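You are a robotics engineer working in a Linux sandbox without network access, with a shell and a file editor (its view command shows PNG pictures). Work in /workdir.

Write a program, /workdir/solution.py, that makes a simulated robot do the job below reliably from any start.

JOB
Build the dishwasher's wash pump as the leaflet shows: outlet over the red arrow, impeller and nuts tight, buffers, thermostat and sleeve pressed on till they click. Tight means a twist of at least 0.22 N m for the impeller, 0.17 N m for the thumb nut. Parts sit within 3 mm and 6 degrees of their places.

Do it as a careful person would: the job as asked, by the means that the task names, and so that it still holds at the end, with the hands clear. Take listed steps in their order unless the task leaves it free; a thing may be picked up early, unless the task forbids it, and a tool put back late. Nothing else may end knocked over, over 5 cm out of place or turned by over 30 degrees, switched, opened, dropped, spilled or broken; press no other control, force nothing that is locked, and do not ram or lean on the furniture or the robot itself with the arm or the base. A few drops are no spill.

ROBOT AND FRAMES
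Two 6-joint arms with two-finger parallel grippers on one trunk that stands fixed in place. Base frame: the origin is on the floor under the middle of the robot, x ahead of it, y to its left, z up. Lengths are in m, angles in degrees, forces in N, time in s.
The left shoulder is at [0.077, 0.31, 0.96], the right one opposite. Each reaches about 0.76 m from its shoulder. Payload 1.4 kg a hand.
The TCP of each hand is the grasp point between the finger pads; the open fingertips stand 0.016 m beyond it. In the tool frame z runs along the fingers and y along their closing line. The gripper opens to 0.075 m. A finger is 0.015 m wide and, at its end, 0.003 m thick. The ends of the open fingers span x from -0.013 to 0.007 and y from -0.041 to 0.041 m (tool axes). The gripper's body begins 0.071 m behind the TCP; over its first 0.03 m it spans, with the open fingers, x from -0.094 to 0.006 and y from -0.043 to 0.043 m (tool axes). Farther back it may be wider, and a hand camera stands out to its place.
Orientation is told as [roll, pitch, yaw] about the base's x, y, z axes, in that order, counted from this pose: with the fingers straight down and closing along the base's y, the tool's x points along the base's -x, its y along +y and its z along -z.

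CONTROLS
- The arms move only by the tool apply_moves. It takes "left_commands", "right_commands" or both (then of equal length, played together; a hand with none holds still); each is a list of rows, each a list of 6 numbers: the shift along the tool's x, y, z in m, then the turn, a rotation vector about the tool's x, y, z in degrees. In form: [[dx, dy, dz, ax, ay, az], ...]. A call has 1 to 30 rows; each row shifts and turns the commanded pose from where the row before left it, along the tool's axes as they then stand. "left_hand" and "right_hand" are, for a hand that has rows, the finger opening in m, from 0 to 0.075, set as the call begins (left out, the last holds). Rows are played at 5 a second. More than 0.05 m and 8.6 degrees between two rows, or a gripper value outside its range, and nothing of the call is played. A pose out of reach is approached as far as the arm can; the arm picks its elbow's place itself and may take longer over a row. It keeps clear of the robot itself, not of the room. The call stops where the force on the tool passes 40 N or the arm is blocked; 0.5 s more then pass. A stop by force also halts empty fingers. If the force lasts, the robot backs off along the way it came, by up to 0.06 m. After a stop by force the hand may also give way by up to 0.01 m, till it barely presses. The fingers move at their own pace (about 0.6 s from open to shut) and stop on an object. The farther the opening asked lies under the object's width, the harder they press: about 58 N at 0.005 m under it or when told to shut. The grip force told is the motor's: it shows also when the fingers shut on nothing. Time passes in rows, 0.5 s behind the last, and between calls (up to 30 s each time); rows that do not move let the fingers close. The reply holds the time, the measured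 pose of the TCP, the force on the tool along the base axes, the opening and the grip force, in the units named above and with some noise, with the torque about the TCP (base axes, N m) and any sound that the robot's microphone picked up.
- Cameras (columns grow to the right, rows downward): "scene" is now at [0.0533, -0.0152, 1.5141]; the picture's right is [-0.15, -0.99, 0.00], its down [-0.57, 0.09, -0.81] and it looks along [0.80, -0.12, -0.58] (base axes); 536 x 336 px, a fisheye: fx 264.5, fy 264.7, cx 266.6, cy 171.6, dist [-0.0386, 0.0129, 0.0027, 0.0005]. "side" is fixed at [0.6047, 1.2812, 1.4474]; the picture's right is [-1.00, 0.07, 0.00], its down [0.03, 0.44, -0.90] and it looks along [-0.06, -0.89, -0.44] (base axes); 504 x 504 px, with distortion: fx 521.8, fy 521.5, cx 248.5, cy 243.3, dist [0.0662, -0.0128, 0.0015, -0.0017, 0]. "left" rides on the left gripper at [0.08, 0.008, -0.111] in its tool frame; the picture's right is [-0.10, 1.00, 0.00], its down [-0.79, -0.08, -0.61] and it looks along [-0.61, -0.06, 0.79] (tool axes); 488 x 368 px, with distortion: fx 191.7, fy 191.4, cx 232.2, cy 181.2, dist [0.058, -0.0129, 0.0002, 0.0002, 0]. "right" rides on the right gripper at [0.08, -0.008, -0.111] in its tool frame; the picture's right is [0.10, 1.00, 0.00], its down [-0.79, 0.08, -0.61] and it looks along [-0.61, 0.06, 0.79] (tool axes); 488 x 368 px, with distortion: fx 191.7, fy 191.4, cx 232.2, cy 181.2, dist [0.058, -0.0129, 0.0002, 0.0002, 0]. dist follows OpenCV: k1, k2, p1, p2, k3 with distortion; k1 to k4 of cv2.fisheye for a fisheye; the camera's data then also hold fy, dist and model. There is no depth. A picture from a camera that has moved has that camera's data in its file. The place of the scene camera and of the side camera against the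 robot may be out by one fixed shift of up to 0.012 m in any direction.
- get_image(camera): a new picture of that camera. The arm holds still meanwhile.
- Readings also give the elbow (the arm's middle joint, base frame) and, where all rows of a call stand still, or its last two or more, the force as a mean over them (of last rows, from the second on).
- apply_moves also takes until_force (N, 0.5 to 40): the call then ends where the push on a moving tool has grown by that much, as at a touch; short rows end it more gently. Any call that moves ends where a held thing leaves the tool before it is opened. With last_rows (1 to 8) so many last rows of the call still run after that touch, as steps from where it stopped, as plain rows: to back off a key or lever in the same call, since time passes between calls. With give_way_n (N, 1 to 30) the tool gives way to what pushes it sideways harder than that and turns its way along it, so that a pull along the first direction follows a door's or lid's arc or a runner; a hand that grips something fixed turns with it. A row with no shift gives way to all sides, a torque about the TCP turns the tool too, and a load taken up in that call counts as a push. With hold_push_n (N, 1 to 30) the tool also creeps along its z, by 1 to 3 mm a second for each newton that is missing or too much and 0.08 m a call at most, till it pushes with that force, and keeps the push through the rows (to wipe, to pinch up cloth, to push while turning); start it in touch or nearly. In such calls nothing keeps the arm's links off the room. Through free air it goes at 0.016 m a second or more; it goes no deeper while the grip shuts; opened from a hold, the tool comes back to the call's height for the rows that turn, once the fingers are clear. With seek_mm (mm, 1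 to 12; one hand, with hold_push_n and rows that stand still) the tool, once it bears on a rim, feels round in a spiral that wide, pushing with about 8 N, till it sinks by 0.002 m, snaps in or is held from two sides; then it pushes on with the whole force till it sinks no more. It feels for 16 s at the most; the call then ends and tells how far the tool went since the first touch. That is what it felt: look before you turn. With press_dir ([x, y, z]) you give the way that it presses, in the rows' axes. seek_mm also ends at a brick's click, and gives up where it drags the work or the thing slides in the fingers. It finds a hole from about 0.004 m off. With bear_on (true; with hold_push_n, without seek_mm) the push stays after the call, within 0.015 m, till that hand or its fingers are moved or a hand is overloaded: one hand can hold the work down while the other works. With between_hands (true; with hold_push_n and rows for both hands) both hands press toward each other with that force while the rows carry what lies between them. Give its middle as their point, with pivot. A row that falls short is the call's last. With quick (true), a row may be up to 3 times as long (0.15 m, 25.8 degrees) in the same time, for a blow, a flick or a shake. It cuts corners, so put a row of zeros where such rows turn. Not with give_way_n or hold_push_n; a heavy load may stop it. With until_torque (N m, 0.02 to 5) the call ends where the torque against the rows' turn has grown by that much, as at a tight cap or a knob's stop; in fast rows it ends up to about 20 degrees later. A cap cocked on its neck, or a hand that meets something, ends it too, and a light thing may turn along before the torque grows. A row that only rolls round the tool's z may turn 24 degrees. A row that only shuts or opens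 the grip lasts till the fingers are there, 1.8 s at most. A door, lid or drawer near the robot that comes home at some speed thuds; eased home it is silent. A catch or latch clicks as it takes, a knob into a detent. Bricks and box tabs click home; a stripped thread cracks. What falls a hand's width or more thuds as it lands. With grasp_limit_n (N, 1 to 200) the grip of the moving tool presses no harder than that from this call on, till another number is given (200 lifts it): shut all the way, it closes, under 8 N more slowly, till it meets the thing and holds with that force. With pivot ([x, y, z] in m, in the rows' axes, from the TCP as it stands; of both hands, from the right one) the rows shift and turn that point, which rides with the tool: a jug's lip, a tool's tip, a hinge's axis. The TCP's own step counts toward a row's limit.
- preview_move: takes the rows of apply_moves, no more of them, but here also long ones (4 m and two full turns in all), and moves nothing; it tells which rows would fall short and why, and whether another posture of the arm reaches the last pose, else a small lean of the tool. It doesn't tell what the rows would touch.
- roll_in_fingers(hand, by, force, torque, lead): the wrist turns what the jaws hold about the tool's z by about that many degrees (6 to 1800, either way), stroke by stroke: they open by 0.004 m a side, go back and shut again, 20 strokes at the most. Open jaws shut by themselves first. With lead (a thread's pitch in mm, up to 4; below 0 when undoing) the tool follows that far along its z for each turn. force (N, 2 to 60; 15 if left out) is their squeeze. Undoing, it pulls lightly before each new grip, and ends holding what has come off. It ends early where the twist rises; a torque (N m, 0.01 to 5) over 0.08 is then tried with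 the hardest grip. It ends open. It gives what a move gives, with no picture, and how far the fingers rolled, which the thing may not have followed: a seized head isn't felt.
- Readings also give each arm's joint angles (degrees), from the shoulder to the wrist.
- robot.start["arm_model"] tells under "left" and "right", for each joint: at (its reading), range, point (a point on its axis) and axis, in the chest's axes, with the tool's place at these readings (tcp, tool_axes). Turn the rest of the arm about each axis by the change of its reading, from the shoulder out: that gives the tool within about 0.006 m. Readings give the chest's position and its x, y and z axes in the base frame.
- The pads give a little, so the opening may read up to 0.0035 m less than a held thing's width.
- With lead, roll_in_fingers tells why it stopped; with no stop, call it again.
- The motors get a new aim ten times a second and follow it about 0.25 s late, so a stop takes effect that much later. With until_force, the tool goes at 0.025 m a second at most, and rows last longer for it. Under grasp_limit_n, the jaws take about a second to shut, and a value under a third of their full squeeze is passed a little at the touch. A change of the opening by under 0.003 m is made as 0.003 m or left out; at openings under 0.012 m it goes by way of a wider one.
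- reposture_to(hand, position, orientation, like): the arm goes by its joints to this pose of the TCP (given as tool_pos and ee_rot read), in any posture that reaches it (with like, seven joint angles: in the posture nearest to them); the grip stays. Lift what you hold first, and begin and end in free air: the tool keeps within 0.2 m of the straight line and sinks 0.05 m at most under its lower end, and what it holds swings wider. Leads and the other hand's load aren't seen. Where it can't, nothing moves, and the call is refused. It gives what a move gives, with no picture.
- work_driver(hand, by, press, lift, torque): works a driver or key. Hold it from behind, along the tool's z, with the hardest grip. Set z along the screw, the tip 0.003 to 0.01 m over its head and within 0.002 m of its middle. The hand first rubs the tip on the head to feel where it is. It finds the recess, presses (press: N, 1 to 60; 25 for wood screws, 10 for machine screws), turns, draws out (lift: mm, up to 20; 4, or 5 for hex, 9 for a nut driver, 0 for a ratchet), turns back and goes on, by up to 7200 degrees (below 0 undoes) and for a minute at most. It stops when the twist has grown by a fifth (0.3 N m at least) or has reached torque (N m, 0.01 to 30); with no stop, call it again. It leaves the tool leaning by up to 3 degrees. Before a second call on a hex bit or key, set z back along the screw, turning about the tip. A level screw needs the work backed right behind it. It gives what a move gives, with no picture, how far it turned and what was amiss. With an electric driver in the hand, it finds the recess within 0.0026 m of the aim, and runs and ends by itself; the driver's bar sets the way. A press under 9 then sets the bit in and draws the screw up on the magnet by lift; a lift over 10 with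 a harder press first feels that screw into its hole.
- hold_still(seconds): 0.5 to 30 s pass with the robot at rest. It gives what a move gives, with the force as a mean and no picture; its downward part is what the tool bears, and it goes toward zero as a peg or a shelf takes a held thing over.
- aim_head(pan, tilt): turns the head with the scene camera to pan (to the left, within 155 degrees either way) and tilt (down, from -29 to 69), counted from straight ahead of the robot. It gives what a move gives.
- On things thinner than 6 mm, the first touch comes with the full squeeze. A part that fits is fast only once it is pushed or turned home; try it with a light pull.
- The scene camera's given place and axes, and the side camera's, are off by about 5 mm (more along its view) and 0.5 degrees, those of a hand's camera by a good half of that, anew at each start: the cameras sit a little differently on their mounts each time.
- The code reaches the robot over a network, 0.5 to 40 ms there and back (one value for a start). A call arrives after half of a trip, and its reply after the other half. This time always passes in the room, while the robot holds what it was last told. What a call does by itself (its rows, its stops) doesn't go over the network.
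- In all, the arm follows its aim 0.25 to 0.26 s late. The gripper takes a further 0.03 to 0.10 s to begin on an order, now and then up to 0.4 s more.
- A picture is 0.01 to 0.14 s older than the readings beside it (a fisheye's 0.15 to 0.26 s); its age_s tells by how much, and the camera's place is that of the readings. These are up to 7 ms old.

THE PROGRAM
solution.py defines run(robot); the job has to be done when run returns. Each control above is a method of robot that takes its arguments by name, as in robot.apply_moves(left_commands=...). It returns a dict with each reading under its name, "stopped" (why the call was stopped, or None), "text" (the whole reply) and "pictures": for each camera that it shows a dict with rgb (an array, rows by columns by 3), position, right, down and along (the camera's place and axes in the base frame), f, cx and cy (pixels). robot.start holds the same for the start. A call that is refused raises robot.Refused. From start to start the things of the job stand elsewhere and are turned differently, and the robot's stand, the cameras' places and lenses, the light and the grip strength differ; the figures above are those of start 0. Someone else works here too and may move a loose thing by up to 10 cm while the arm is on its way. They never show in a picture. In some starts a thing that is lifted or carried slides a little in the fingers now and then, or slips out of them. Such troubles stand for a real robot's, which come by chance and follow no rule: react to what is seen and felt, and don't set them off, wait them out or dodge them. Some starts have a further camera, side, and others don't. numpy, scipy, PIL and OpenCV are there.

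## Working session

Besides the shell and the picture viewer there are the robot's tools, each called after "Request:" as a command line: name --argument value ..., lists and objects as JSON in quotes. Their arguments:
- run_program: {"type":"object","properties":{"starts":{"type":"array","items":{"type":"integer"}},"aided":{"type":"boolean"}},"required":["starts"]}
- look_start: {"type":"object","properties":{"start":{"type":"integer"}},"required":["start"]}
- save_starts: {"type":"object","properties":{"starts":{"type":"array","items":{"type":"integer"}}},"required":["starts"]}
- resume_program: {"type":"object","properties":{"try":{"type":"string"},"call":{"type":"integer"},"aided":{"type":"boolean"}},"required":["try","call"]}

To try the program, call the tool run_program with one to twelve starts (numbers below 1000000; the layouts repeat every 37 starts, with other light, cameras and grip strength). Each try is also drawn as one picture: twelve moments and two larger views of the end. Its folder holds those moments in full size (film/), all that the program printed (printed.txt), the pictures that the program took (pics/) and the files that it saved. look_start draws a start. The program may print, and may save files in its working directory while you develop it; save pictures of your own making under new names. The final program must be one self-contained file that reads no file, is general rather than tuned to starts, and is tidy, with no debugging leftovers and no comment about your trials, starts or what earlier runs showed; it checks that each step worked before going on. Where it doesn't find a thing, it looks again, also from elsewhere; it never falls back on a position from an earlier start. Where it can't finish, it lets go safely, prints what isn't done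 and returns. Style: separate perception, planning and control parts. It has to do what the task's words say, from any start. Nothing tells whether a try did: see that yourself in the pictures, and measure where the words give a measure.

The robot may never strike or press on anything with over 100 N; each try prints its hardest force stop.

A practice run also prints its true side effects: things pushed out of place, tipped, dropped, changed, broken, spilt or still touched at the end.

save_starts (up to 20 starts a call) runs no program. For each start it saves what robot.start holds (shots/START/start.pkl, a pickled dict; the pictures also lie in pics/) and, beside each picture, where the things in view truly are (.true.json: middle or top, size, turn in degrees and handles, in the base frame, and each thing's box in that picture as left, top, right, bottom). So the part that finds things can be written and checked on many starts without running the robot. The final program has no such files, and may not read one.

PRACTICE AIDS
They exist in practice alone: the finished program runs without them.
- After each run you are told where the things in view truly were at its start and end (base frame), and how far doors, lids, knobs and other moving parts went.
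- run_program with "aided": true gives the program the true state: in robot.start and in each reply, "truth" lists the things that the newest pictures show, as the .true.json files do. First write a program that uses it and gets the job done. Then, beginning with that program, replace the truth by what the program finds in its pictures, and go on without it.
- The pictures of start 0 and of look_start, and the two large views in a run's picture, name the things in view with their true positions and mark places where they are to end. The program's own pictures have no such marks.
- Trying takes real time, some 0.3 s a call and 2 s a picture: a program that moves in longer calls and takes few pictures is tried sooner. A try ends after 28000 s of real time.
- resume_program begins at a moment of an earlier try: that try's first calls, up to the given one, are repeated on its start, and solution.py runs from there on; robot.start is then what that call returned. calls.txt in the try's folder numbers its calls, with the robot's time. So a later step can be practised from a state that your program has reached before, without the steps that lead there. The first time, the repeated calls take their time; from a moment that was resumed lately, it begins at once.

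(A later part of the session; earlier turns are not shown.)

Request:
run_program --starts '[15,7,3,9,2]'

```text
start 15: the program ran to its end; ended at 410 s after 351 calls; force stops 0; side effects: none; picture: runs/014_start15/film.png
truly, at the start (base frame, m): wash motor middle [0.57, -0.08, 0.804], turned -90.0 degrees; slinger ring middle [0.445, 0.3, 0.748], turned -90.0 degrees; seal plate middle [0.648, 0.265, 0.751], turned -90.0 degrees; seal seat middle [0.445, 0.25, 0.75], turned -90.0 degrees; spring seal middle [0.445, 0.198, 0.751], turned -90.0 degrees; housing gasket middle [0.658, 0.138, 0.754], turned -90.0 degrees; heater tube middle [0.523, 0.28, 0.758], turned -90.0 degrees; guide ring middle [0.538, 0.175, 0.754], turned -90.0 degrees; pump housing middle [0.648, -0.328, 0.781], turned -90.0 degrees; clamp ring middle [0.588, -0.455, 0.75], turned -90.0 degrees; motor capacitor middle [0.518, -0.282, 0.774], turned -90.0 degrees; impeller middle [0.458, 0.13, 0.752], turned -90.0 degrees; thumb nut middle [0.445, -0.3, 0.751], turned -90.0 degrees; thumb nut middle [0.474, -0.565, 0.747], turned -146.0 degrees; thumb nut middle [0.39, -0.379, 0.747], turned 99.0 degrees; thermostat middle [0.548, -0.334, 0.751], turned 146.0 degrees
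truly, at the end (base frame, m): wash motor middle [0.458, -0.041, 0.804], turned -100.0 degrees; slinger ring middle [0.458, -0.041, 0.797], turned -130.0 degrees; seal plate middle [0.473, -0.05, 0.843], turned -111.0 degrees; seal seat middle [0.445, 0.251, 0.75], turned -90.0 degrees; spring seal middle [0.445, 0.199, 0.751], turned -90.0 degrees; housing gasket middle [0.658, 0.138, 0.754], turned -90.0 degrees; heater tube middle [0.523, 0.281, 0.758], turned -90.0 degrees; guide ring middle [0.538, 0.176, 0.754], turned -90.0 degrees; pump housing middle [0.629, -0.365, 0.781], turned -92.0 degrees; clamp ring middle [0.588, -0.455, 0.75], turned -90.0 degrees; motor capacitor middle [0.518, -0.282, 0.774], turned -90.0 degrees; impeller middle [0.458, 0.131, 0.753], turned -90.0 degrees; thumb nut middle [0.445, -0.3, 0.751], turned -90.0 degrees; thumb nut middle [0.474, -0.565, 0.747], turned -146.0 degrees; thumb nut middle [0.39, -0.379, 0.747], turned 99.0 degrees; thermostat middle [0.548, -0.334, 0.751], turned 66.0 degrees

start 7: the program ran to its end; ended at 470 s after 397 calls; force stops 0; side effects: none; picture: runs/014_start7/film.png
truly, at the start (base frame, m): wash motor middle [0.52, 0.12, 0.804], turned -90.0 degrees; slinger ring middle [0.359, 0.585, 0.745], turned -102.0 degrees; seal plate middle [0.598, 0.465, 0.751], turned -90.0 degrees; seal seat middle [0.395, 0.45, 0.75], turned -90.0 degrees; spring seal middle [0.395, 0.398, 0.751], turned -90.0 degrees; housing gasket middle [0.608, 0.338, 0.754], turned -90.0 degrees; heater tube middle [0.473, 0.48, 0.758], turned -90.0 degrees; guide ring middle [0.488, 0.375, 0.754], turned -90.0 degrees; pump housing middle [0.598, -0.128, 0.781], turned -90.0 degrees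; clamp ring middle [0.538, -0.255, 0.75], turned -90.0 degrees; motor capacitor middle [0.468, -0.082, 0.774], turned -90.0 degrees; impeller middle [0.408, 0.33, 0.752], turned -90.0 degrees; thumb nut middle [0.395, -0.1, 0.751], turned -90.0 degrees; thumb nut middle [0.383, -0.158, 0.751], turned -18.0 degrees; thumb nut middle [0.336, -0.147, 0.747], turned -2.0 degrees; thermostat middle [0.458, -0.345, 0.747], turned -27.0 degrees
truly, at the end (base frame, m): wash motor middle [0.421, 0.078, 0.804], turned -82.0 degrees; slinger ring middle [0.359, 0.585, 0.745], turned -102.0 degrees; seal plate middle [0.417, 0.07, 0.809], turned 158.0 degrees; seal seat middle [0.395, 0.45, 0.75], turned -90.0 degrees; spring seal middle [0.395, 0.398, 0.751], turned -90.0 degrees; housing gasket middle [0.42, 0.079, 0.809], turned -157.0 degrees; heater tube middle [0.473, 0.48, 0.758], turned -90.0 degrees; guide ring middle [0.488, 0.375, 0.754], turned -90.0 degrees; pump housing middle [0.431, 0.072, 0.848], turned -82.0 degrees; clamp ring middle [0.538, -0.256, 0.75], turned -90.0 degrees; motor capacitor middle [0.467, -0.083, 0.774], turned -90.0 degrees; impeller middle [0.408, 0.33, 0.753], turned -90.0 degrees; thumb nut middle [0.395, -0.102, 0.751], turned -90.0 degrees; thumb nut middle [0.383, -0.16, 0.751], turned -18.0 degrees; thumb nut middle [0.336, -0.147, 0.747], turned -2.0 degrees; thermostat middle [0.387, 0.074, 0.874], turned 160.0 degrees

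start 3: the program ran to its end; ended at 614 s after 459 calls; force stops 0; side effects: none; picture: runs/014_start3/film.png
truly, at the start (base frame, m): wash motor middle [0.57, 0.07, 0.804], turned -90.0 degrees; slinger ring middle [0.445, 0.45, 0.748], turned -90.0 degrees; seal plate middle [0.648, 0.415, 0.751], turned -90.0 degrees; seal seat middle [0.445, 0.4, 0.75], turned -90.0 degrees; spring seal middle [0.445, 0.348, 0.751], turned -90.0 degrees; housing gasket middle [0.658, 0.288, 0.754], turned -90.0 degrees; heater tube middle [0.523, 0.43, 0.758], turned -90.0 degrees; guide ring middle [0.538, 0.325, 0.754], turned -90.0 degrees; pump housing middle [0.648, -0.178, 0.781], turned -90.0 degrees; clamp ring middle [0.421, -0.375, 0.746], turned -54.0 degrees; motor capacitor middle [0.518, -0.132, 0.774], turned -90.0 degrees; impeller middle [0.458, 0.28, 0.752], turned -90.0 degrees; thumb nut middle [0.445, -0.15, 0.751], turned -90.0 degrees; thumb nut middle [0.39, -0.305, 0.747], turned 105.0 degrees; thumb nut middle [0.434, -0.196, 0.751], turned -70.0 degrees; thermostat middle [0.568, -0.208, 0.751], turned -91.0 degrees
truly, at the end (base frame, m): wash motor middle [0.467, 0.035, 0.804], turned -80.0 degrees; slinger ring middle [0.445, 0.45, 0.749], turned -90.0 degrees; seal plate middle [0.463, 0.026, 0.809], turned 160.0 degrees; seal seat middle [0.445, 0.4, 0.75], turned -90.0 degrees; spring seal middle [0.445, 0.348, 0.751], turned -90.0 degrees; housing gasket middle [0.467, 0.036, 0.809], turned -148.0 degrees; heater tube middle [0.523, 0.43, 0.758], turned -90.0 degrees; guide ring middle [0.538, 0.325, 0.754], turned -90.0 degrees; pump housing middle [0.477, 0.029, 0.849], turned -80.0 degrees; clamp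 ring middle [0.421, -0.375, 0.746], turned -54.0 degrees; motor capacitor middle [0.518, -0.132, 0.774], turned -90.0 degrees; impeller middle [0.458, 0.28, 0.753], turned -90.0 degrees; thumb nut middle [0.431, 0.078, 0.866], turned -115.0 degrees; thumb nut middle [0.39, -0.305, 0.747], turned 105.0 degrees; thumb nut middle [0.434, -0.196, 0.751], turned -70.0 degrees; thermostat middle [0.566, -0.209, 0.751], turned -175.0 degrees

start 9: the program ran to its end; ended at 619 s after 549 calls; force stops 0; side effects: none; picture: runs/014_start9/film.png
truly, at the start (base frame, m): wash motor middle [0.57, 0.07, 0.804], turned -90.0 degrees; slinger ring middle [0.445, 0.45, 0.748], turned -90.0 degrees; seal plate middle [0.648, 0.415, 0.751], turned -90.0 degrees; seal seat middle [0.445, 0.4, 0.75], turned -90.0 degrees; spring seal middle [0.422, 0.338, 0.751], turned -148.0 degrees; housing gasket middle [0.658, 0.288, 0.754], turned -90.0 degrees; heater tube middle [0.523, 0.43, 0.758], turned -90.0 degrees; guide ring middle [0.538, 0.325, 0.754], turned -90.0 degrees; pump housing middle [0.648, -0.178, 0.781], turned -90.0 degrees; clamp ring middle [0.588, -0.305, 0.75], turned -90.0 degrees; motor capacitor middle [0.518, -0.132, 0.774], turned -90.0 degrees; impeller middle [0.458, 0.28, 0.752], turned -90.0 degrees; thumb nut middle [0.445, -0.15, 0.751], turned -90.0 degrees; thumb nut middle [0.445, -0.21, 0.751], turned -90.0 degrees; thumb nut middle [0.424, -0.266, 0.751], turned -7.0 degrees; thermostat middle [0.455, -0.409, 0.747], turned 136.0 degrees
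truly, at the end (base frame, m): wash motor middle [0.469, 0.032, 0.804], turned -82.0 degrees; slinger ring middle [0.468, 0.032, 0.797], turned -148.0 degrees; seal plate middle [0.466, 0.022, 0.809], turned 158.0 degrees; seal seat middle [0.445, 0.4, 0.75], turned -90.0 degrees; spring seal middle [0.422, 0.338, 0.751], turned -148.0 degrees; housing gasket middle [0.469, 0.031, 0.809], turned -152.0 degrees; heater tube middle [0.523, 0.43, 0.758], turned -90.0 degrees; guide ring middle [0.538, 0.325, 0.754], turned -90.0 degrees; pump housing middle [0.48, 0.025, 0.848], turned -82.0 degrees; clamp ring middle [0.588, -0.305, 0.75], turned -90.0 degrees; motor capacitor middle [0.518, -0.132, 0.774], turned -90.0 degrees; impeller middle [0.458, 0.28, 0.753], turned -90.0 degrees; thumb nut middle [0.445, -0.15, 0.751], turned -90.0 degrees; thumb nut middle [0.445, -0.21, 0.751], turned -90.0 degrees; thumb nut middle [0.424, -0.266, 0.751], turned -7.0 degrees; thermostat middle [0.455, -0.409, 0.747], turned 136.0 degrees

start 2: the program ran to its end; ended at 986 s after 811 calls; force stops 0; side effects: none; picture: runs/014_start2/film.png
truly, at the start (base frame, m): wash motor middle [0.47, -0.03, 0.804], turned -90.0 degrees; slinger ring middle [0.345, 0.35, 0.748], turned -90.0 degrees; seal plate middle [0.548, 0.315, 0.751], turned -90.0 degrees; seal seat middle [0.345, 0.3, 0.75], turned -90.0 degrees; spring seal middle [0.369, 0.24, 0.751], turned -51.0 degrees; housing gasket middle [0.558, 0.188, 0.754], turned -90.0 degrees; heater tube middle [0.423, 0.33, 0.758], turned -90.0 degrees; guide ring middle [0.438, 0.225, 0.754], turned -90.0 degrees; pump housing middle [0.548, -0.278, 0.781], turned -90.0 degrees; clamp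 ring middle [0.488, -0.405, 0.75], turned -90.0 degrees; motor capacitor middle [0.418, -0.232, 0.774], turned -90.0 degrees; impeller middle [0.358, 0.18, 0.752], turned -90.0 degrees; thumb nut middle [0.345, -0.25, 0.751], turned -90.0 degrees; thumb nut middle [0.345, -0.31, 0.751], turned -90.0 degrees; thumb nut middle [0.458, -0.3, 0.751], turned 61.0 degrees; thermostat middle [0.429, -0.521, 0.747], turned -103.0 degrees
truly, at the end (base frame, m): wash motor middle [0.4, 0.001, 0.804], turned -89.0 degrees; slinger ring middle [0.4, 0.001, 0.797], turned -165.0 degrees; seal plate middle [0.411, 0.002, 0.809], turned -89.0 degrees; seal seat middle [0.345, 0.3, 0.75], turned -90.0 degrees; spring seal middle [0.369, 0.24, 0.751], turned -51.0 degrees; housing gasket middle [0.401, 0.003, 0.81], turned -133.0 degrees; heater tube middle [0.423, 0.33, 0.758], turned -90.0 degrees; guide ring middle [0.438, 0.225, 0.754], turned -90.0 degrees; pump housing middle [0.41, -0.007, 0.85], turned -89.0 degrees; clamp ring middle [0.488, -0.405, 0.75], turned -90.0 degrees; motor capacitor middle [0.418, -0.232, 0.774], turned -90.0 degrees; impeller middle [0.358, 0.18, 0.753], turned -90.0 degrees; thumb nut middle [0.373, -0.048, 0.865], turned -119.0 degrees; thumb nut middle [0.345, -0.31, 0.751], turned -90.0 degrees; thumb nut middle [0.458, -0.3, 0.751], turned 61.0 degrees; thermostat middle [0.366, -0.002, 0.876], turned -161.0 degrees
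```

```bash
cd /workdir; cat > g.sh <<'E'
#!/bin/bash
# g.sh run [extra pattern]
grep -E "STEP|TROUBLE|FAILED|RESULT|Error|File|END|poke|SOUND|cut|lost${2:+|$2}" /workdir/runs/$1/notes.txt | cut -c1-${W:-140}
E
chmod +x g.sh; for s in 15 7 3 9 2; do echo == $s; ./g.sh 014_start$s 'nip|range'; done
```

```text
== 15
  41   57.6 STEP 3 slinger 99.57 13.16
  52   68.6 nip 14.30 12.90 2.30
  54   71.7 cut stopped in row 2 (left hand): the held thing left the tool; the commanded pose is now the measured one []
  56   73.4 nip 14.80 13.70 0.50
  58   75.5 nip 15.10 14.80 0.10
  60   77.3 nip 14.85 14.80 0.20
  62   79.2 nip 14.60 14.80 0.10
  64   81.2 nip 14.35 16.00 0.10
  70   88.1 TROUBLE the slinger slipped out of the fingers
  88  110.1 nip 14.30 15.60 0.00
  90  112.0 nip 13.80 12.20 2.40
  92  114.1 nip 14.30 15.20 0.00
  94  116.8 nip 13.85 14.80 0.00
  96  118.7 nip 13.60 13.30 2.20
  98  120.9 nip 14.10 15.20 0.10
 100  122.1 TROUBLE the slinger slipped out of the fingers
 115  140.3 nip 14.30 15.20 0.20
 117  142.2 nip 13.85 15.20 0.10
 119  144.4 nip 13.40 12.20 2.70
 121  146.5 nip 13.90 13.30 1.10
 123  148.6 nip 14.40 15.60 0.10
 125  150.6 nip 13.90 15.60 0.30
 127  151.8 TROUBLE the slinger slipped out of the fingers
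 142  168.7 nip 14.30 14.10 0.60
 187  213.2 RESULT slinger merit 0.72 [ 0.05 -0.36 -0.39] [ 0.71  1.13 -0.  ] z 51.61
 187  213.2 STEP 4 seal plate 405.54 28.78
 316  361.7 TROUBLE the seal plate is not to be found
 346  401.6 TROUBLE the seal plate is not to be found
 346  401.6 FAILED 4 the seal plate is not to be found
 351  409.8 END 763.88 50.61
== 7
  42   60.7 STEP 4 seal plate 96.01 14.65
  84  101.2 RESULT seal plate merit 0.66 [-0.07 -0.08  0.49] [ 0.1  -0.34 -0.37] z 62.49
  84  101.2 STEP 8 gasket 169.17 19.29
  93  115.8 cut stopped in row 3 (left hand): the held thing left the tool; the commanded pose is now the measured one []
  94  116.5 TROUBLE stopped in row 3 (left hand): the held thing left the tool; the commanded pose is now the measured one
 137  162.5 RESULT gasket merit 0.73 [-0.23 -0.44  6.46] [-0.99  0.29  0.01] z 73.60
 137  162.5 poke gasket left lean 15.43
 162  185.4 RESULT gasket merit 0.72 [-0.45 -0.43  4.96] [ 3.33 -0.08  0.02] z 72.11
 162  185.4 poke gasket left lean 16.06
 187  214.7 RESULT gasket merit 0.58 [-1.11 -0.28  1.92] [-1.78  1.32  0.03] z 69.08
 187  214.7 STEP 11 housing 383.11 36.65
 228  257.0 RESULT housing merit 0.43 [-0.45  0.07  0.89] [ 0.27 -0.33  0.06] z 71.39
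 228  257.0 STEP 15 thermostat 472.18 42.50
 273  301.2 RESULT thermostat merit 0.60 [ 0.04 -0.01 -0.59] [-3.46  2.74 -0.04] z 122.99
 273  301.2 poke thermostat left lean 15.06
 291  326.3 SOUND heard snap
 296  329.6 RESULT thermostat merit 0.50 [-0.34  0.18 -0.91] [ 0.57  1.65 -0.01] z 122.67
 296  329.6 STEP 16 sleeve 606.59 50.46
 308  343.3 nip 36.30 35.60 1.20
 310  345.6 nip 36.65 36.70 1.30
 314  354.2 SOUND heard thud
 316  354.2 TROUBLE the sleeve slipped out of the fingers
 333  378.2 lost sleeve 0.18
 361  416.8 TROUBLE the sleeve is not to be found
 392  461.9 TROUBLE the sleeve is not to be found
 392  461.9 FAILED 16 the sleeve is not to be found
 397  470.4 END 777.98 71.82
== 3
  38   55.6 STEP 4 seal plate 95.43 13.48
  85   99.5 RESULT seal plate merit 0.69 [ 0.26 -0.58  0.83] [ 0.11 -0.15  0.13] z 62.83
  85   99.5 STEP 8 gasket 171.03 18.62
 121  134.5 RESULT gasket merit 0.67 [0.45 0.75 6.07] [-1.29  1.45  0.01] z 73.35
 121  134.5 poke gasket left lean 14.42
 140  150.6 RESULT gasket merit 0.68 [0.15 0.54 4.17] [2.96 0.24 0.03] z 71.44
 140  150.6 poke gasket right lean 23.11
 163  177.8 RESULT gasket merit 0.62 [-0.64 -0.35  2.12] [-0.97 -0.06  0.01] z 69.41
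 163  177.8 STEP 11 housing 311.01 31.34
 213  222.6 RESULT housing merit 0.50 [0.75 0.32 1.42] [  0.31  -0.36 119.89] z 71.92
 263  274.4 RESULT housing merit 0.48 [-0.17 -0.92  0.71] [-0.26 -0.42  0.04] z 71.21
 263  274.4 STEP 13 nut 512.01 46.62
 293  306.8 range -100.00 20.00
 344  409.6 TROUBLE the thread of the nut does not take
 364  436.2 range -90.00 90.00
 458  608.4 RESULT nut merit 0.58 [ 0.47 -0.22  0.84] [ 1.15 -1.04 -0.  ] z 118.84
 459  613.5 END 1369.10 61.03
== 9
  47   66.2 STEP 3 slinger 109.98 16.41
  58   78.6 TROUBLE the fingers came down on something
  73   96.0 nip 14.30 15.60 0.00
  75   97.8 nip 13.80 12.50 4.00
  77  101.0 nip 14.30 12.70 2.50
  79  103.0 nip 14.80 15.80 0.20
  81  105.0 nip 14.30 15.80 0.00
  83  107.3 nip 13.80 12.20 2.30
 110  133.3 cut stopped in row 4 (left hand): the held thing left the tool; the commanded pose is now the measured one []
 111  134.0 TROUBLE stopped in row 4 (left hand): the held thing left the tool; the commanded pose is now the measured one
 118  145.5 poke slinger left lean 15.03
 143  172.0 RESULT slinger merit 0.61 [-0.01 -0.23 -0.53] [-0.02  2.05 -0.02] z 51.47
 143  172.0 STEP 4 seal plate 277.32 25.00
 192  219.6 RESULT seal plate merit 0.64 [-0.41 -0.49  0.94] [ 0.14 -0.21 -0.22] z 62.94
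 192  219.6 STEP 8 gasket 365.00 29.59
 207  238.8 cut stopped in row 6 (left hand): the held thing left the tool; the commanded pose is now the measured one []
 209  240.2 TROUBLE stopped in row 6 (left hand): the held thing left the tool; the commanded pose is now the measured one
 218  254.0 lost gasket 0.20
 224  260.4 lost gasket 0.23
 230  267.4 lost gasket 0.16
 238  275.4 lost gasket 0.19
 245  283.0 lost gasket 0.17
 246  283.0 TROUBLE the gasket could not be taken up
 257  297.5 lost gasket 0.24
 266  307.1 lost gasket 0.24
 307  342.6 RESULT gasket merit 0.74 [-0.14  0.21  6.09] [-0.84  0.62  0.  ] z 73.47
 307  342.6 poke gasket left lean 14.75
 334  365.7 RESULT gasket merit 0.69 [ 0.21 -0.06  3.8 ] [ 3.07 -0.27  0.04] z 71.16
 334  365.7 poke gasket right lean 16.21
 362  396.5 RESULT gasket merit 0.56 [-0.07  0.28  2.29] [-0.95  1.1   0.  ] z 69.64
 362  396.5 STEP 11 housing 666.71 61.67
 410  438.9 RESULT housing merit 0.52 [0.74 0.03 1.38] [  0.44  -0.37 120.12] z 71.88
 461  490.1 RESULT housing merit 0.51 [ 0.67 -1.11  1.09] [-0.   -0.04  0.09] z 71.59
 461  490.1 STEP 16 sleeve 853.91 74.24
 473  506.4 nip 36.30 35.00 0.90
 475  508.7 nip 36.80 37.00 0.70
 477  510.5 nip 36.45 34.30 0.70
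 479  513.7 nip 36.95 37.20 0.30
 481  515.6 nip 36.50 34.60 0.90
 483  517.6 nip 37.00 34.80 0.60
 485  519.5 TROUBLE the sleeve slipped out of the fingers
 520  549.5 RESULT sleeve merit 0.49 [ -2.52   1.01 -15.68] [-5.77  1.62 -0.11] z 102.99
 520  549.5 TROUBLE no hand can bring the sleeve to its place
 524  563.2 TROUBLE no hand can bring the sleeve to its place
 528  572.7 TROUBLE no hand can bring the sleeve to its place
 532  582.0 TROUBLE no hand can bring the sleeve to its place
 536  591.1 TROUBLE no hand can bring the sleeve to its place
 540  600.1 TROUBLE no hand can bring the sleeve to its place
 544  609.3 TROUBLE no hand can bring the sleeve to its place
 544  609.3 FAILED 16 no hand can bring the sleeve to its place
 549  619.2 END 1063.05 123.72
== 2
  35   51.4 STEP 3 slinger 87.08 14.17
  45   61.6 nip 14.30 16.00 0.00
  47   64.1 nip 13.80 13.30 1.20
  49   66.2 nip 14.30 15.20 0.80
  51   68.3 nip 13.85 15.20 0.10
  53   70.3 nip 13.40 15.20 0.10
  55   72.6 nip 12.95 12.50 1.20
  94  107.7 RESULT slinger merit 0.48 [ 0.16 -0.35 -0.47] [-0.16 -0.14 -0.  ] z 51.53
  94  107.7 STEP 4 seal plate 217.63 19.76
 141  150.7 RESULT seal plate merit 0.62 [ 0.   -0.21  0.89] [-0.2   0.07  0.72] z 62.89
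 141  150.7 STEP 8 gasket 309.67 25.61
 178  184.4 RESULT gasket merit 0.60 [-0.22  0.96  5.23] [3.16 1.22 0.03] z 72.61
 178  184.4 poke gasket right lean 15.56
 198  207.9 RESULT gasket merit 0.53 [0.25 0.82 5.11] [-0.35  0.62  0.  ] z 72.53
 198  207.9 poke gasket left lean 14.93
 206  222.1 lost nut 0.24
 225  240.5 RESULT gasket merit 0.43 [-0.14  1.03  4.65] [4.77 2.8  0.05] z 72.07
 225  240.5 poke gasket right lean 15.55
 252  272.2 RESULT gasket merit 0.50 [-0.27  0.05  3.85] [-1.13  4.28 -0.05] z 71.28
 252  272.2 poke gasket left lean 12.78
 279  305.3 RESULT gasket merit 0.40 [0.32 0.76 3.73] [ 4.57  4.22 -0.01] z 71.17
 279  305.3 poke gasket right lean 15.95
 303  335.6 RESULT gasket merit 0.55 [-0.78 -1.19  0.82] [ 1.91 -2.11 -0.01] z 68.26
 303  335.6 STEP 11 housing 670.89 48.82
 346  374.5 RESULT housing merit 0.46 [-0.21 -0.06  1.63] [ 0.42 -0.55 -0.01] z 72.13
 346  374.5 STEP 15 thermostat 750.61 54.78
 384  411.2 RESULT thermostat merit 0.62 [ 0.35 -0.65 -0.81] [-1.86  3.97 -0.  ] z 123.52
 384  411.2 poke thermostat right lean 11.57
 414  443.9 RESULT thermostat merit 0.49 [-0.35 -0.33  1.78] [-2.95  2.74 -0.04] z 126.13
 414  443.9 poke thermostat right lean 11.60
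 440  469.5 RESULT thermostat merit 0.53 [-0.66 -0.4   2.4 ] [-3.22  2.61 -0.04] z 126.78
 440  469.5 poke thermostat right lean 11.52
 468  495.8 RESULT thermostat merit 0.53 [-0.59 -0.31  2.29] [-3.28  2.65 -0.04] z 126.71
 468  495.8 poke thermostat right lean 11.46
 494  520.4 RESULT thermostat merit 0.57 [-0.55 -0.35  2.14] [-2.95  2.27 -0.03] z 126.58
 494  520.4 poke thermostat right lean 11.98
 522  547.0 RESULT thermostat merit 0.55 [-0.62 -0.32  2.31] [-2.83  2.52 -0.03] z 126.77
 522  547.0 poke thermostat right lean 11.87
 548  571.8 RESULT thermostat merit 0.55 [-0.52 -0.37  2.32] [-3.    2.58 -0.04] z 126.80
 548  571.8 poke thermostat right lean 11.72
 578  599.7 RESULT thermostat merit 0.53 [-0.73 -0.44  2.65] [-3.08  2.7  -0.04] z 127.15
 578  599.7 poke thermostat right lean 11.58
 606  625.9 RESULT thermostat merit 0.50 [-0.71 -0.33  2.54] [-2.96  2.54 -0.03] z 127.06
 606  625.9 FAILED 15 the thermostat does not get home
 610  632.5 STEP 14 nut 1488.33 74.42
 639  660.4 range -90.00 90.00
 810  981.6 RESULT nut merit 0.60 [-0.18 -0.46  0.77] [ 0.56  4.07 -0.07] z 118.78
 811  986.5 END 2830.84 86.48
```

```bash
cd /workdir && sed -n '/STEP 15/,/STEP 14/p' runs/014_start2/notes.txt | grep -E 'press|eased|THREADED|down|at grip|plan|in hand|steer' | cut -c1-130 | head -52; echo; sed -n '/STEP 15/,/STEP 16/p' runs/014_start7/notes.txt | grep -E 'press|eased|THREADED|down|at grip|SOUND' | cut -c1-130
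```

```text
 346  374.5 plan thermostat right 12.34 housing lean 69.98
 355  385.0 at grip thermostat [ 0.14 -0.05 -0.01] [0.15 0.54 1.4 ]
 358  387.7 in hand [-0.18  0.01 -0.46] [-0.19 -0.01 -0.24]
 362  396.2 steer 17.10 h 18.33 [0.4  0.61] [ 0.63 -0.55 -0.  ] [ 0.3 -0.2  1.4]
 365  397.7 steer 14.10 h 15.13 [-0.25  0.21] [ 0.95 -0.36 -0.01] [-0.9  0.2  2.3]
 368  399.3 steer 11.30 h 11.25 [0.04 0.66] [ 0.48 -0.08 -0.  ] [ 0.2 -1.1  1.6]
 369  400.0 steer 11.30 h 12.09 [-0.61 -0.61] [-0.29 -0.06  0.  ] [0.2 0.3 2.7]
 370  400.7 steer 11.30 h 11.61 [-0.43  0.23] [-0.03  0.16 -0.  ] [ 1.4 -0.3  1.6]
 371  401.5 steer 11.30 h 11.64 [ 0.26 -0.49] [-0.23  0.08  0.  ] [ 0.  -1.5  0. ]
 372  402.4 steer 9.14 h 11.44 [-0.15  0.1 ] [-0.23  0.04  0.  ] [-0.2 -0.5  1. ]
 373  403.3 steer 6.64 h 8.11 [-0.33  0.66] [-0.03 -0.27  0.  ] [-0.1 -1.   1.8]
 374  404.3 steer 4.14 h 5.88 [0.03 0.46] [-0.25 -0.53  0.01] [-0.6 -1.8  0.6]
 374  404.3 THREADED thermostat
 375  405.2 steer -2.12 h -0.86 [-0.44 -0.12] [-0.18 -0.83  0.01] [-0.7 -1.4  2.2]
 375  405.2 down -0.86
 376  406.5 press 3.00 [-0.34  0.12  5.28] [ 0.02 -1.27 -1.13] [ 0.17 -0.25 -0.08]
 377  407.5 eased [ 2.7  2.6 -0.4]
 399  427.7 at grip thermostat [ 0.33 -0.06  1.39] [ 0.22 -0.02 -0.19]
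 400  429.0 press 3.00 [-0.9  -0.86  3.  ] [-3.58 -2.67 -5.46] [-0.76  0.6   0.12]
 401  430.4 press 4.00 [-0.84 -0.32  7.69] [-2.28 -3.18 -6.27] [-0.7   0.54 -0.01]
 402  431.7 press 7.50 [ 0.67  0.39 13.12] [-3.13 -3.28 -7.24] [-0.86  0.56  0.07]
 403  433.0 press 11.00 [-0.69 -0.27 16.45] [-3.92 -4.41 -8.63] [-0.97  0.67  0.1 ]
 404  434.4 press 14.50 [-0.78 -0.17 20.9 ] [-4.6  -4.4  -9.45] [-1.04  0.68  0.07]
 405  435.7 press 18.00 [-0.94 -0.61 24.13] [ -4.41  -5.72 -11.  ] [-1.25  0.81  0.05]
 406  437.0 press 21.50 [-1.67 -1.31 26.81] [ -6.22  -6.26 -15.06] [-1.64  1.16  0.16]
 407  438.4 press 22.50 [-1.35 -0.97 29.31] [ -5.99  -6.68 -16.59] [-1.53  1.06  0.07]
 410  441.6 eased [-0.3 -0.5  1.8]
 424  451.5 at grip thermostat [ 0.46  0.38 -0.67] [ 1.44 -0.89  0.44]
 425  452.8 press 3.00 [-1.15 -1.32  2.68] [-3.33 -3.16 -7.95] [-0.86  0.86 -0.06]
 426  454.1 press 4.00 [1.25 1.1  9.3 ] [-2.93 -2.97 -8.55] [-0.79  0.79 -0.12]
 427  455.5 press 7.50 [ 0.1   0.59 12.84] [ -3.44  -3.81 -10.01] [-0.94  0.79 -0.03]
 428  456.8 press 11.00 [-1.98 -1.54 15.26] [ -3.83  -4.78 -11.12] [-1.    0.83 -0.06]
 429  458.1 press 14.50 [-2.51 -1.88 19.27] [ -4.22  -4.61 -11.91] [-1.13  0.84  0.06]
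 430  459.5 press 18.00 [-0.7  -0.25 23.95] [ -4.3   -5.69 -12.98] [-1.23  0.95 -0.04]
 431  460.8 press 21.50 [-2.84 -1.48 26.56] [ -5.46  -6.04 -15.88] [-1.58  1.25  0.1 ]
 432  462.1 press 24.58 [-1.33 -0.28 29.75] [ -5.62  -7.1  -19.26] [-1.9   1.43  0.05]
 433  463.5 press 25.58 [-3.2  -1.63 31.49] [ -6.03  -6.96 -20.78] [-1.81  1.29  0.03]
 436  466.9 eased [ 1.2  0.3 -0.1]
 453  479.5 at grip thermostat [0.4  1.16 0.77] [ 0.06  0.35 -0.32]
 454  480.9 press 3.00 [1.32 1.39 4.88] [-2.07 -1.82 -6.68] [-0.77  0.81  0.  ]
 455  482.2 press 4.00 [1.83 2.03 9.37] [-1.61 -1.22 -7.18] [-0.73  0.61  0.06]
 456  483.5 press 7.50 [-1.05 -1.15 11.09] [-2.08 -2.14 -9.11] [-0.71  0.6   0.03]
 457  484.9 press 11.00 [-0.86 -0.8  15.42] [ -2.91  -2.85 -10.37] [-0.89  0.51  0.13]
 458  486.2 press 14.50 [-0.54  0.07 20.76] [ -2.85  -3.47 -11.28] [-0.88  0.63  0.05]
 459  487.5 press 18.00 [-0.92 -0.56 22.72] [ -3.22  -3.36 -11.87] [-1.02  0.63  0.12]
 460  488.9 press 21.50 [-1.82 -0.78 26.31] [ -4.21  -4.91 -14.73] [-1.33  0.97  0.08]
 461  490.2 press 24.71 [-0.89  0.29 30.67] [ -4.66  -5.23 -18.24] [-1.44  0.93  0.09]
 464  493.4 eased [2.1 2.  1. ]
 479  504.1 at grip thermostat [-0.52  0.58 -0.44] [ 1.31 -1.23 -0.15]
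 480  505.5 press 3.00 [1.84 1.73 4.28] [-2.36 -2.38 -7.97] [-0.98  0.9  -0.02]
 481  506.8 press 4.00 [2.26 2.74 9.26] [-2.53 -2.97 -9.74] [-0.93  0.91 -0.04]
 482  508.1 press 7.50 [-0.12  0.09 12.75] [ -3.25  -3.21 -11.28] [-0.98  0.68  0.03]

 239  268.9 at grip thermostat [-0.54  1.1  -0.21] [ 1.43  0.43 -1.06]
 263  294.3 THREADED thermostat
 264  295.2 down -0.19
 265  296.6 press 3.00 [-0.35 -1.48  4.95] [ 0.34 -1.03 -3.79] [-0.2   0.17 -0.26]
 266  297.5 eased [ 0.8 -2.7  1.1]
 288  322.3 at grip thermostat [ 0.11 -0.31 -1.  ] [-0.1   0.19  3.38]
 289  323.6 press 3.00 [-0.08  0.02  5.05] [-5.19  3.02 -7.82] [ 0.91  1.4  -0.14]
 290  325.0 press 4.00 [ 1.61 -0.8  11.79] [-5.68  3.25 -8.39] [ 1.02  1.43 -0.04]
 291  326.3 SOUND heard snap
 291  326.3 press 7.50 [-1.35  0.84 12.55] [ -5.99   3.64 -10.94] [ 0.91  1.33 -0.08]
 292  327.2 eased [ 2.2 -1.1  0.9]
```

```bash
cd /workdir && for s in 3 2; do sed -n '/STEP 1[34] nut/,$p' runs/014_start$s/notes.txt | grep -E ' turn |tighten|THREADED|down|TROUBLE' | awk '{ if ($3=="turn"||$3=="tighten") {gsub(/[\[\],]/,""); printf "%s:%d h%.1f t%.2f l%.1f | ", substr($3,2,1),$4,$6,$10,$12} else print $0}'; echo; echo; done
```

```text
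 292  305.9 THREADED nut
 293  306.8 down 5.06
u:50 h5.3 t0.07 l-0.0 | u:100 h6.3 t0.02 l0.0 | u:160 h5.9 t0.10 l-0.0 | u:190 h5.8 t0.02 l0.2 | u:220 h6.3 t-0.01 l0.3 | u:280 h6.2 t0.05 l-0.1 | u:310 h6.2 t0.03 l0.2 | u:340 h6.5 t0.09 l0.5 | u:400 h5.0 t0.09 l-0.0 | u:430 h5.0 t0.10 l0.2 | u:460 h5.1 t0.08 l0.2 | u:520 h5.1 t0.03 l-0.1 | u:550 h4.7 t0.09 l0.1 | u:580 h4.5 t0.03 l0.2 | u:640 h5.1 t0.04 l0.1 | u:670 h5.0 t-0.01 l0.2 | u:700 h4.5 t0.03 l-0.0 | u:760 h4.2 t0.10 l-0.0 | u:790 h4.5 t0.01 l0.0 | u:820 h4.0 t0.06 l-0.0 | u:880 h4.7 t0.10 l-0.0 | u:910 h5.3 t-0.03 l0.2 |  344  409.6 TROUBLE the thread of the nut does not take
 364  436.2 down 3.29
u:45 h3.0 t0.00 l-0.3 | u:90 h2.8 t0.00 l-0.1 | u:150 h3.3 t0.06 l-0.3 | u:190 h3.1 t0.04 l-0.1 | u:230 h3.0 t0.04 l-0.3 | u:270 h2.7 t0.00 l-0.4 | u:330 h3.1 t0.03 l-0.5 | u:370 h2.6 t0.06 l-0.3 | u:410 h2.5 t0.01 l-0.1 | u:450 h2.2 t0.06 l-0.3 | u:510 h3.0 t0.10 l-0.2 | u:550 h2.5 t0.08 l-0.3 | u:590 h2.9 t0.03 l-0.3 | u:630 h2.5 t0.06 l-0.5 | u:690 h1.4 t0.03 l-0.3 | u:730 h1.0 t0.03 l-0.6 | u:770 h1.4 t0.02 l-0.3 | u:810 h1.2 t0.04 l-0.5 | u:870 h1.5 t0.06 l-0.5 | u:910 h1.2 t0.04 l-0.4 | u:950 h1.2 t0.02 l-0.4 | u:990 h0.5 t0.06 l-0.6 | u:1050 h1.3 t0.04 l-0.3 | u:1090 h0.8 t0.04 l-0.2 | u:1130 h1.2 t0.07 l-0.3 | u:1170 h0.7 t0.07 l-0.4 | u:1230 h1.4 t0.02 l-0.8 | u:1270 h1.6 t0.18 l-1.1 | i:-12 h1.2 t0.18 l-1.1 | i:-14 h1.3 t0.16 l-1.4 | i:-16 h2.0 t0.18 l-1.1 | i:-18 h1.5 t0.20 l-1.6 | i:-20 h1.3 t0.16 l-1.6 | i:-22 h1.4 t0.20 l-1.5 | i:-24 h1.4 t0.19 l-1.6 | i:-26 h1.4 t0.16 l-1.6 | i:-28 h1.4 t0.23 l-1.7 | i:-30 h1.3 t0.27 l-1.5 | i:-32 h1.4 t0.17 l-1.8 | i:-34 h1.4 t0.24 l-1.6 | i:-36 h1.3 t0.23 l-1.8 | i:-38 h1.2 t0.24 l-1.7 | i:-40 h1.2 t0.24 l-1.9 | i:-42 h1.1 t0.26 l-2.2 | i:-44 h1.2 t0.28 l-1.8 | i:-46 h1.9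 t0.27 l-2.0 | i:-48 h1.2 t0.27 l-1.9 | i:-50 h1.2 t0.30 l-1.9 | i:-52 h1.2 t0.24 l-1.8 | i:-54 h1.3 t0.30 l-2.1 | i:-56 h1.9 t0.28 l-2.1 | i:-58 h1.1 t0.27 l-1.7 | i:-60 h1.9 t0.29 l-2.1 | i:-62 h1.1 t0.30 l-1.8 | i:-64 h1.1 t0.33 l-2.0 | i:-66 h1.1 t0.28 l-2.1 | i:-68 h1.2 t0.31 l-2.0 | i:-70 h1.0 t0.36 l-2.2 | 

 637  658.5 THREADED nut
 639  660.4 down 5.93
u:45 h6.2 t0.03 l-0.0 | u:90 h5.9 t0.03 l-0.1 | u:150 h5.7 t0.08 l-0.2 | u:190 h5.5 t0.11 l-0.3 | u:230 h5.5 t0.05 l-0.0 | u:270 h5.2 t0.06 l-0.1 | u:330 h5.5 t0.08 l-0.3 | u:370 h4.3 t0.01 l-0.1 | u:410 h5.0 t0.05 l0.1 | u:450 h4.4 t0.06 l-0.1 | u:510 h5.2 t0.07 l-0.4 | u:550 h4.6 t0.05 l-0.1 | u:590 h4.9 t0.11 l-0.0 | u:630 h4.4 t0.03 l-0.2 | u:690 h4.5 t0.02 l-0.2 | u:730 h3.7 t0.04 l-0.1 | u:770 h3.9 t0.06 l-0.0 | u:810 h3.8 t0.07 l-0.3 | u:870 h4.9 t0.05 l-0.2 | u:910 h3.8 t0.04 l-0.1 | u:950 h4.0 t0.05 l0.1 | u:990 h4.4 t0.01 l-0.2 | u:1050 h3.9 t0.05 l-0.0 | u:1090 h3.0 t0.06 l-0.1 | u:1130 h3.4 t0.02 l-0.1 | u:1170 h3.2 t0.01 l-0.2 | u:1230 h3.2 t0.04 l-0.3 | u:1270 h2.3 t0.05 l-0.2 | u:1310 h2.6 t0.08 l-0.1 | u:1350 h2.6 t0.07 l-0.1 | u:1410 h3.3 t0.04 l-0.2 | u:1450 h2.8 t0.05 l-0.2 | u:1490 h2.8 t0.06 l-0.1 | u:1530 h2.5 t0.05 l0.1 | u:1590 h3.2 t0.09 l-0.1 | u:1630 h2.2 t0.01 l-0.2 | u:1670 h2.6 t0.08 l-0.3 | u:1710 h2.2 t0.02 l-0.3 | u:1770 h1.8 t0.08 l-0.3 | u:1810 h1.4 t0.02 l-0.4 | u:1850 h1.6 t0.03 l0.0 | u:1890 h1.1 t0.05 l-0.2 | u:1950 h2.3 t0.05 l-0.2 | u:1990 h1.5 t-0.02 l-0.1 | u:2030 h1.8 t0.10 l-0.1 | u:2070 h1.4 t0.05 l0.2 | u:2130 h2.5 t0.03 l-0.3 | u:2170 h1.9 t0.01 l-0.5 | u:2210 h2.0 t0.05 l-0.1 | u:2250 h1.8 t-0.01 l-0.2 | u:2310 h1.8 t0.09 l-0.5 | u:2350 h0.9 t0.07 l-0.6 | u:2390 h1.4 t0.02 l-0.4 | u:2430 h1.1 t0.05 l-0.6 | u:2490 h1.4 t0.19 l-0.8 | i:28 h0.8 t0.11 l-1.0 | i:26 h1.3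 t0.10 l-1.0 | i:24 h0.9 t0.09 l-1.0 | i:22 h1.4 t0.13 l-0.7 | i:20 h1.1 t0.12 l-0.9 | i:18 h1.0 t0.11 l-0.9 | i:16 h0.9 t0.13 l-1.1 | i:14 h1.4 t0.11 l-0.8 | i:12 h0.9 t0.18 l-1.1 | i:10 h0.6 t0.12 l-0.8 | i:8 h0.2 t0.16 l-0.9 | i:6 h1.0 t0.18 l-0.9 | i:4 h1.5 t0.14 l-0.8 | i:2 h1.1 t0.11 l-0.9 | i:0 h0.8 t0.16 l-1.3 | i:-2 h0.7 t0.21 l-1.2 | i:-4 h0.7 t0.17 l-1.1 | i:-6 h0.6 t0.19 l-1.3 | i:-8 h0.7 t0.13 l-0.7 | i:-10 h1.1 t0.14 l-0.7 | i:-12 h1.6 t0.16 l-0.7 | i:-14 h1.0 t0.14 l-0.8 | i:-16 h0.1 t0.18 l-0.5 | i:-18 h0.5 t0.19 l-0.7 | i:-20 h0.2 t0.20 l-0.8 | i:-22 h0.2 t0.16 l-0.8 | i:-24 h1.1 t0.16 l-0.9 | i:-26 h1.1 t0.15 l-0.4 | i:-28 h1.2 t0.16 l-0.7 | i:-30 h1.2 t0.16 l-0.7 | i:-32 h1.0 t0.15 l-0.7 | i:-34 h1.0 t0.16 l-0.6 | i:-36 h1.0 t0.18 l-0.9 | i:-38 h1.0 t0.16 l-0.8 | i:-40 h1.2 t0.17 l-0.9 | i:-42 h1.4 t0.19 l-0.9 | i:-44 h0.9 t0.19 l-1.1 | i:-46 h1.0 t0.22 l-1.2 | i:-48 h1.5 t0.24 l-1.2 | i:-50 h1.1 t0.25 l-1.0 | i:-52 h0.9 t0.22 l-1.3 | i:-54 h1.0 t0.18 l-1.1 | i:-56 h0.9 t0.16 l-1.1 | i:-58 h0.8 t0.20 l-1.3 | i:-60 h0.9 t0.16 l-0.9 | i:-62 h0.9 t0.16 l-0.8 | i:-64 h0.9 t0.18 l-1.0 | i:-66 h0.9 t0.15 l-0.8 | i:-68 h0.9 t0.19 l-1.0 | i:-70 h0.8 t0.39 l-1.7 | 
```

```bash
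cd /workdir && python -c "
import json,glob
f=glob.glob('shots/0/pics/*.true.json')[0];d=json.load(open(f));print(str(d)[:700])"; export OMP_NUM_THREADS=1; sed -n '/STEP 16/,$p' runs/014_start9/notes.txt | grep -vE 'creep|survey' | cut -c1-150 | head -60;  sed -n '/STEP 4/,$p' runs/014_start15/notes.txt | grep -vE 'creep|survey|look.*\{\}' | cut -c1-130 | sed -n '12,60p'
```

```text
{'time_s': 0.0, 'things': [{'name': 'wash motor', 'centre': [0.52, 0.07, 0.804], 'size': [0.22, 0.16, 0.128], 'yaw': -90.0, 'tilt': 0, 'foot_top_z': [0.74, 0.868], 'box': [221, 225, 286, 300]}, {'name': 'slinger ring', 'centre': [0.49, 0.539, 0.745], 'size': [0.024, 0.024, 0.009], 'yaw': -135.0, 'tilt': 0, 'foot_top_z': [0.74, 0.749], 'box': [280, 396, 292, 407]}, {'name': 'seal plate', 'centre': [0.598, 0.415, 0.751], 'size': [0.116, 0.112, 0.014], 'yaw': -90.0, 'tilt': 0, 'foot_top_z': [0.744, 0.758], 'box': [199, 340, 253, 378]}, {'name': 'seal seat', 'centre': [0.395, 0.4, 0.75], 'size': [0.021, 0.021, 0.012], 'yaw': -90.0, 'tilt': 0, 'foot_top_z': [0.744, 0.756], 'box': [316, 344, 327, 
 461  490.1 STEP 16 sleeve 853.91 74.24
 461  490.1 plan sleeve right 10.67 housing lean 42.00
 464  498.6 look right {sleeve:0.63}
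 466  499.7 look right {sleeve:0.62}
 472  505.1 at grip sleeve [-0.35  0.5   0.28] [-0.43  0.41  1.23]
 473  506.4 nip 36.30 35.00 0.90
 475  508.7 nip 36.80 37.00 0.70
 477  510.5 nip 36.45 34.30 0.70
 479  513.7 nip 36.95 37.20 0.30
 481  515.6 nip 36.50 34.60 0.90
 483  517.6 nip 37.00 34.80 0.60
 483  517.6 gripped sleeve 34.80 0.60
 485  519.5 look right {sleeve:0.17}
 485  519.5 TROUBLE the sleeve slipped out of the fingers
 486  519.5 look right {sleeve:0.20}
 489  526.4 look left {sleeve:0.12 motor:-1.00}
 490  526.4 look right {sleeve:0.20 motor:-1.00}
 490  526.4 brought [-4.33  2.83 -0.99] [ 0.26 -0.06 -0.  ] ['0.12', '0.20'] ['0.35', '0.47']
 491  527.9 steer 35.00 h 35.06 [0.83 0.49] [-0.58  0.26 -0.  ] [ 3.7  2.5 -0.1]
 492  527.9 look left {sleeve:0.14}
 493  527.9 look right {sleeve:0.12}
 494  529.3 steer 32.00 h 32.39 [ 0.49 -0.92] [-1.    0.88  0.  ] [2.2 0.8 0.3]
 495  530.0 steer 32.00 h 32.50 [ 0.21 -0.64] [-0.6   1.21  0.01] [ 2.4  1.6 -0.4]
 496  530.7 steer 32.00 h 32.41 [-0.07 -0.18] [-0.26  1.45  0.01] [ 1.4  0.3 -0.4]
 497  530.7 look left {sleeve:0.17}
 498  530.7 look right {sleeve:0.06}
 499  532.1 steer 29.20 h 28.32 [0.8  0.09] [-0.26  1.01  0.  ] [-0.7 -0.1  1.3]
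 500  532.9 steer 29.20 h 26.68 [-0.36  0.33] [-0.41  0.94  0.  ] [ 0.4 -0.4  0.6]
 501  533.6 steer 29.20 h 28.00 [-0.58 -0.21] [-0.76  0.97  0.  ] [ 3.7  2.4 -0.7]
 502  534.3 steer 29.20 h 27.78 [-0.69 -0.12] [-0.75  0.96  0.  ] [3.1 2.1 0. ]
 503  535.2 steer 25.28 h 25.74 [0.61 1.62] [-0.95  0.6  -0.  ] [ 3.6  2.6 -0.9]
 504  536.3 steer 22.78 h 22.30 [1.34 0.5 ] [-0.85  0.72  0.  ] [-1.6 -0.4  0.6]
 504  536.3 THREADED sleeve
 505  537.3 steer 17.30 h 16.70 [ 0.89 -0.13] [-0.46  0.76  0.  ] [0.  0.8 1.7]
 506  538.2 steer 11.70 h 11.05 [ 0.74 -0.54] [0.   0.66 0.  ] [-0.8 -1.   0.9]
 507  539.1 steer 6.05 h 2.87 [0.16 1.62] [ 0.89  0.34 -0.  ] [0.5 1.1 0.7]
 508  540.0 steer -2.13 h -1.58 [ 1.26 -1.82] [ 0.02 -0.37  0.  ] [-0.3 -0.3  0.4]
 508  540.0 down -1.58
 509  541.4 press 3.00 [1.34 1.14 3.76] [ -3.28  -3.16 -10.8 ] [-0.84  0.92  0.09]
 510  542.7 press 4.00 [-0.96 -0.99  5.88] [  0.83   0.1  -12.03] [ 0.27 -0.48  0.08]
 513  545.8 eased [-1.1  0.2 -0.1]
 516  547.9 refit sleeve 0.15 0.49 [ 0.72 -2.94 -3.16 -0.88  5.63  0.01]
 516  547.9 look left {sleeve:0.49}
 517  547.9 look right {sleeve:0.14}
 519  549.5 look left {sleeve:0.42}
 520  549.5 look right {sleeve:0.16}
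 520  549.5 RESULT sleeve merit 0.49 [ -2.52   1.01 -15.68] [-5.77  1.62 -0.11] z 102.99
 520  549.5 TROUBLE no hand can bring the sleeve to its place
 524  563.2 TROUBLE no hand can bring the sleeve to its place
 528  572.7 TROUBLE no hand can bring the sleeve to its place
 532  582.0 TROUBLE no hand can bring the sleeve to its place
 536  591.1 TROUBLE no hand can bring the sleeve to its place
 540  600.1 TROUBLE no hand can bring the sleeve to its place
 544  609.3 TROUBLE no hand can bring the sleeve to its place
 544  609.3 FAILED 16 no hand can bring the sleeve to its place
 549  619.2 END 1063.05 123.72
 198  228.3 look left {seal plate:0.48 motor:0.64}
 199  228.3 look right {seal plate:0.24 motor:0.59}
 199  228.3 brought [-2.28 -0.79  2.16] [ 0.21  0.02 -0.29] ['0.48', '0.24'] ['0.64', '0.59']
 200  230.1 steer 74.10 h 71.78 [ 1.87 -3.38] [-0.61 -1.41 -0.19] [-3.   3.  -0.6]
 201  230.1 look left {seal plate:0.48}
 202  230.1 look right {seal plate:0.27}
 203  231.4 steer 71.10 h 67.38 [ 2.53 -2.19] [-0.81 -1.72  0.03] [-3.6  3.5 -2.1]
 204  232.2 steer 71.10 h 67.48 [ 1.52 -1.38] [-0.8  -1.76  0.22] [-3.1  2.9 -0.8]
 205  232.9 steer 71.10 h 67.54 [ 1.67 -1.02] [-0.87 -1.79  0.22] [-3.   4.9 -1.6]
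 206  233.7 steer 71.10 h 68.36 [ 0.78 -0.9 ] [-0.81 -1.68  0.16] [-4.7  3.8 -0.9]
 207  233.7 refit seal plate 0.35 0.46 [-0.32  0.07 -0.11  0.23 -1.04  0.19]
 207  233.7 look left {seal plate:0.46}
 208  233.7 look right {seal plate:0.31}
 209  235.1 steer 68.30 h 67.68 [ 0.14 -0.77] [-0.34  0.32  0.1 ] [-0.2  0.5  0.5]
 210  236.0 steer 68.30 h 67.59 [-0.43  1.56] [ 0.13  0.34 -0.25] [ 1.7 -1.3  0.5]
 211  236.8 steer 68.30 h 67.05 [1.03 0.11] [-0.27  0.11 -0.26] [ 1.  -0.1 -1.2]
 212  237.6 steer 68.30 h 66.54 [ 0.24 -0.34] [-0.28  0.05 -0.36] [-6.3  5.5 -2.1]
 213  238.5 steer 64.04 h 67.01 [-0.18  1.55] [-0.15  0.13 -0.16] [-0.8  0.7  0.4]
 214  239.4 steer 62.01 h 67.15 [-2.01  1.55] [-0.43  0.48  0.02] [-4.6  5.6 -0.1]
 215  240.8 wiggle 0 h 66.01 at [ 1.88 -0.51] for [0.96 0.  ] pull 1.20 [ 2.11 -3.19  4.9 ]
 216  242.1 wiggle 1 h 66.15 at [ 1.48 -0.83] for [-0.87  0.52] pull 1.48 [ 3.79 -3.21  4.27]
 217  243.4 wiggle 2 h 66.01 at [ 0.58 -2.13] for [ 0.5  -0.95] pull 2.28 [ 3.14 -0.84  5.97]
 218  244.8 wiggle 3 h 65.97 at [2.92 1.03] for [0.06 1.13] pull 2.26 [ 2.34 -4.5   4.42]
 219  246.1 wiggle 4 h 66.20 at [ 0.93 -1.  ] for [-0.67 -0.98] pull 2.43 [0.81 3.05 2.26]
 220  247.4 wiggle 5 h 66.59 at [4.68 2.39] for [1.13 0.52] pull 2.85 [-0.59 -1.76  3.4 ]
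 221  248.8 wiggle 6 h 66.32 at [ 2.06 -0.34] for [-1.3   0.14] pull 2.15 [ 3.61 -0.65  3.76]
 222  250.1 wiggle 7 h 66.28 at [ 1.47 -0.94] for [ 1.08 -0.82] pull 3.04 [0.3  4.47 2.16]
 223  251.4 wiggle 8 h 65.99 at [2.86 1.27] for [-0.53  1.32] pull 3.13 [ 3.03 -3.09  4.61]
 224  252.8 wiggle 9 h 66.44 at [ 1.35 -2.96] for [-0.24 -1.45] pull 3.82 [0.53 4.65 2.11]
 225  254.1 wiggle 10 h 66.30 at [6.71 3.71] for [0.99 1.17] pull 3.88 [ 1.65 -4.42  5.19]
 226  255.4 wiggle 11 h 65.88 at [ 1.78 -2.16] for [-1.51 -0.51] pull 3.27 [2.34 2.49 2.78]
 229  257.3 look left {seal plate:0.41}
 230  257.3 look right {seal plate:0.29}
 231  258.8 steer 71.10 h 74.18 [-1.52  1.24] [ 0.63  0.1  -0.1 ] [ 1.2 -0.5 -2.3]
 232  259.7 steer 71.10 h 74.85 [-0.51  1.13] [ 0.35 -0.2   0.1 ] [-1.1  1.7  0.6]
 233  260.6 steer 71.10 h 71.83 [-0.41 -0.38] [-0.16 -0.33  0.09] [-1.8  0.8 -0.4]
 234  260.6 look left {seal plate:0.42}
 235  260.6 look right {seal plate:0.25}
 236  262.2 steer 68.30 h 67.38 [ 0.76 -1.04] [-0.32 -0.95  0.3 ] [-1.3  1.6  0.9]
 237  263.0 steer 68.30 h 67.62 [-0.11  0.01] [-0.13 -0.96  0.03] [-0.9 -0.1 -0.1]
 238  263.9 steer 65.12 h 67.68 [-0.49  0.59] [-0.06 -0.82  0.05] [-0.7  0.6 -0.6]
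 239  264.8 steer 62.68 h 67.28 [-0.52  0.78] [-0.11 -0.91  0.09] [-3.4  4.1  0. ]
 240  266.2 wiggle 0 h 66.32 at [4.39 0.91] for [1.32 0.  ] pull 1.20 [ 1.44 -2.42  3.53]
 241  267.5 wiggle 1 h 66.30 at [3.63 0.39] for [-1.2   0.72] pull 0.35 [ 3.53 -2.22  3.24]
 242  268.8 wiggle 2 h 66.08 at [ 2.54 -1.08] for [ 0.69 -1.3 ] pull 1.79 [0.26 2.82 2.42]
 243  270.2 wiggle 3 h 65.91 at [3.22 0.23] for [0.08 1.55] pull 2.31 [ 1.2  -1.02  3.  ]
 244  271.5 wiggle 4 h 66.50 at [ 2.08 -1.26] for [-0.92 -1.35] pull 3.24 [0.05 5.86 1.24]
 245  272.8 wiggle 5 h 66.58 at [3.85 4.73] for [1.55 0.72] pull 4.00 [-2.59  1.66  2.78]
 246  274.2 wiggle 6 h 65.62 at [ 1.85 -4.56] for [-1.78  0.19] pull 3.01 [ 4.76 -0.77  1.97]
```

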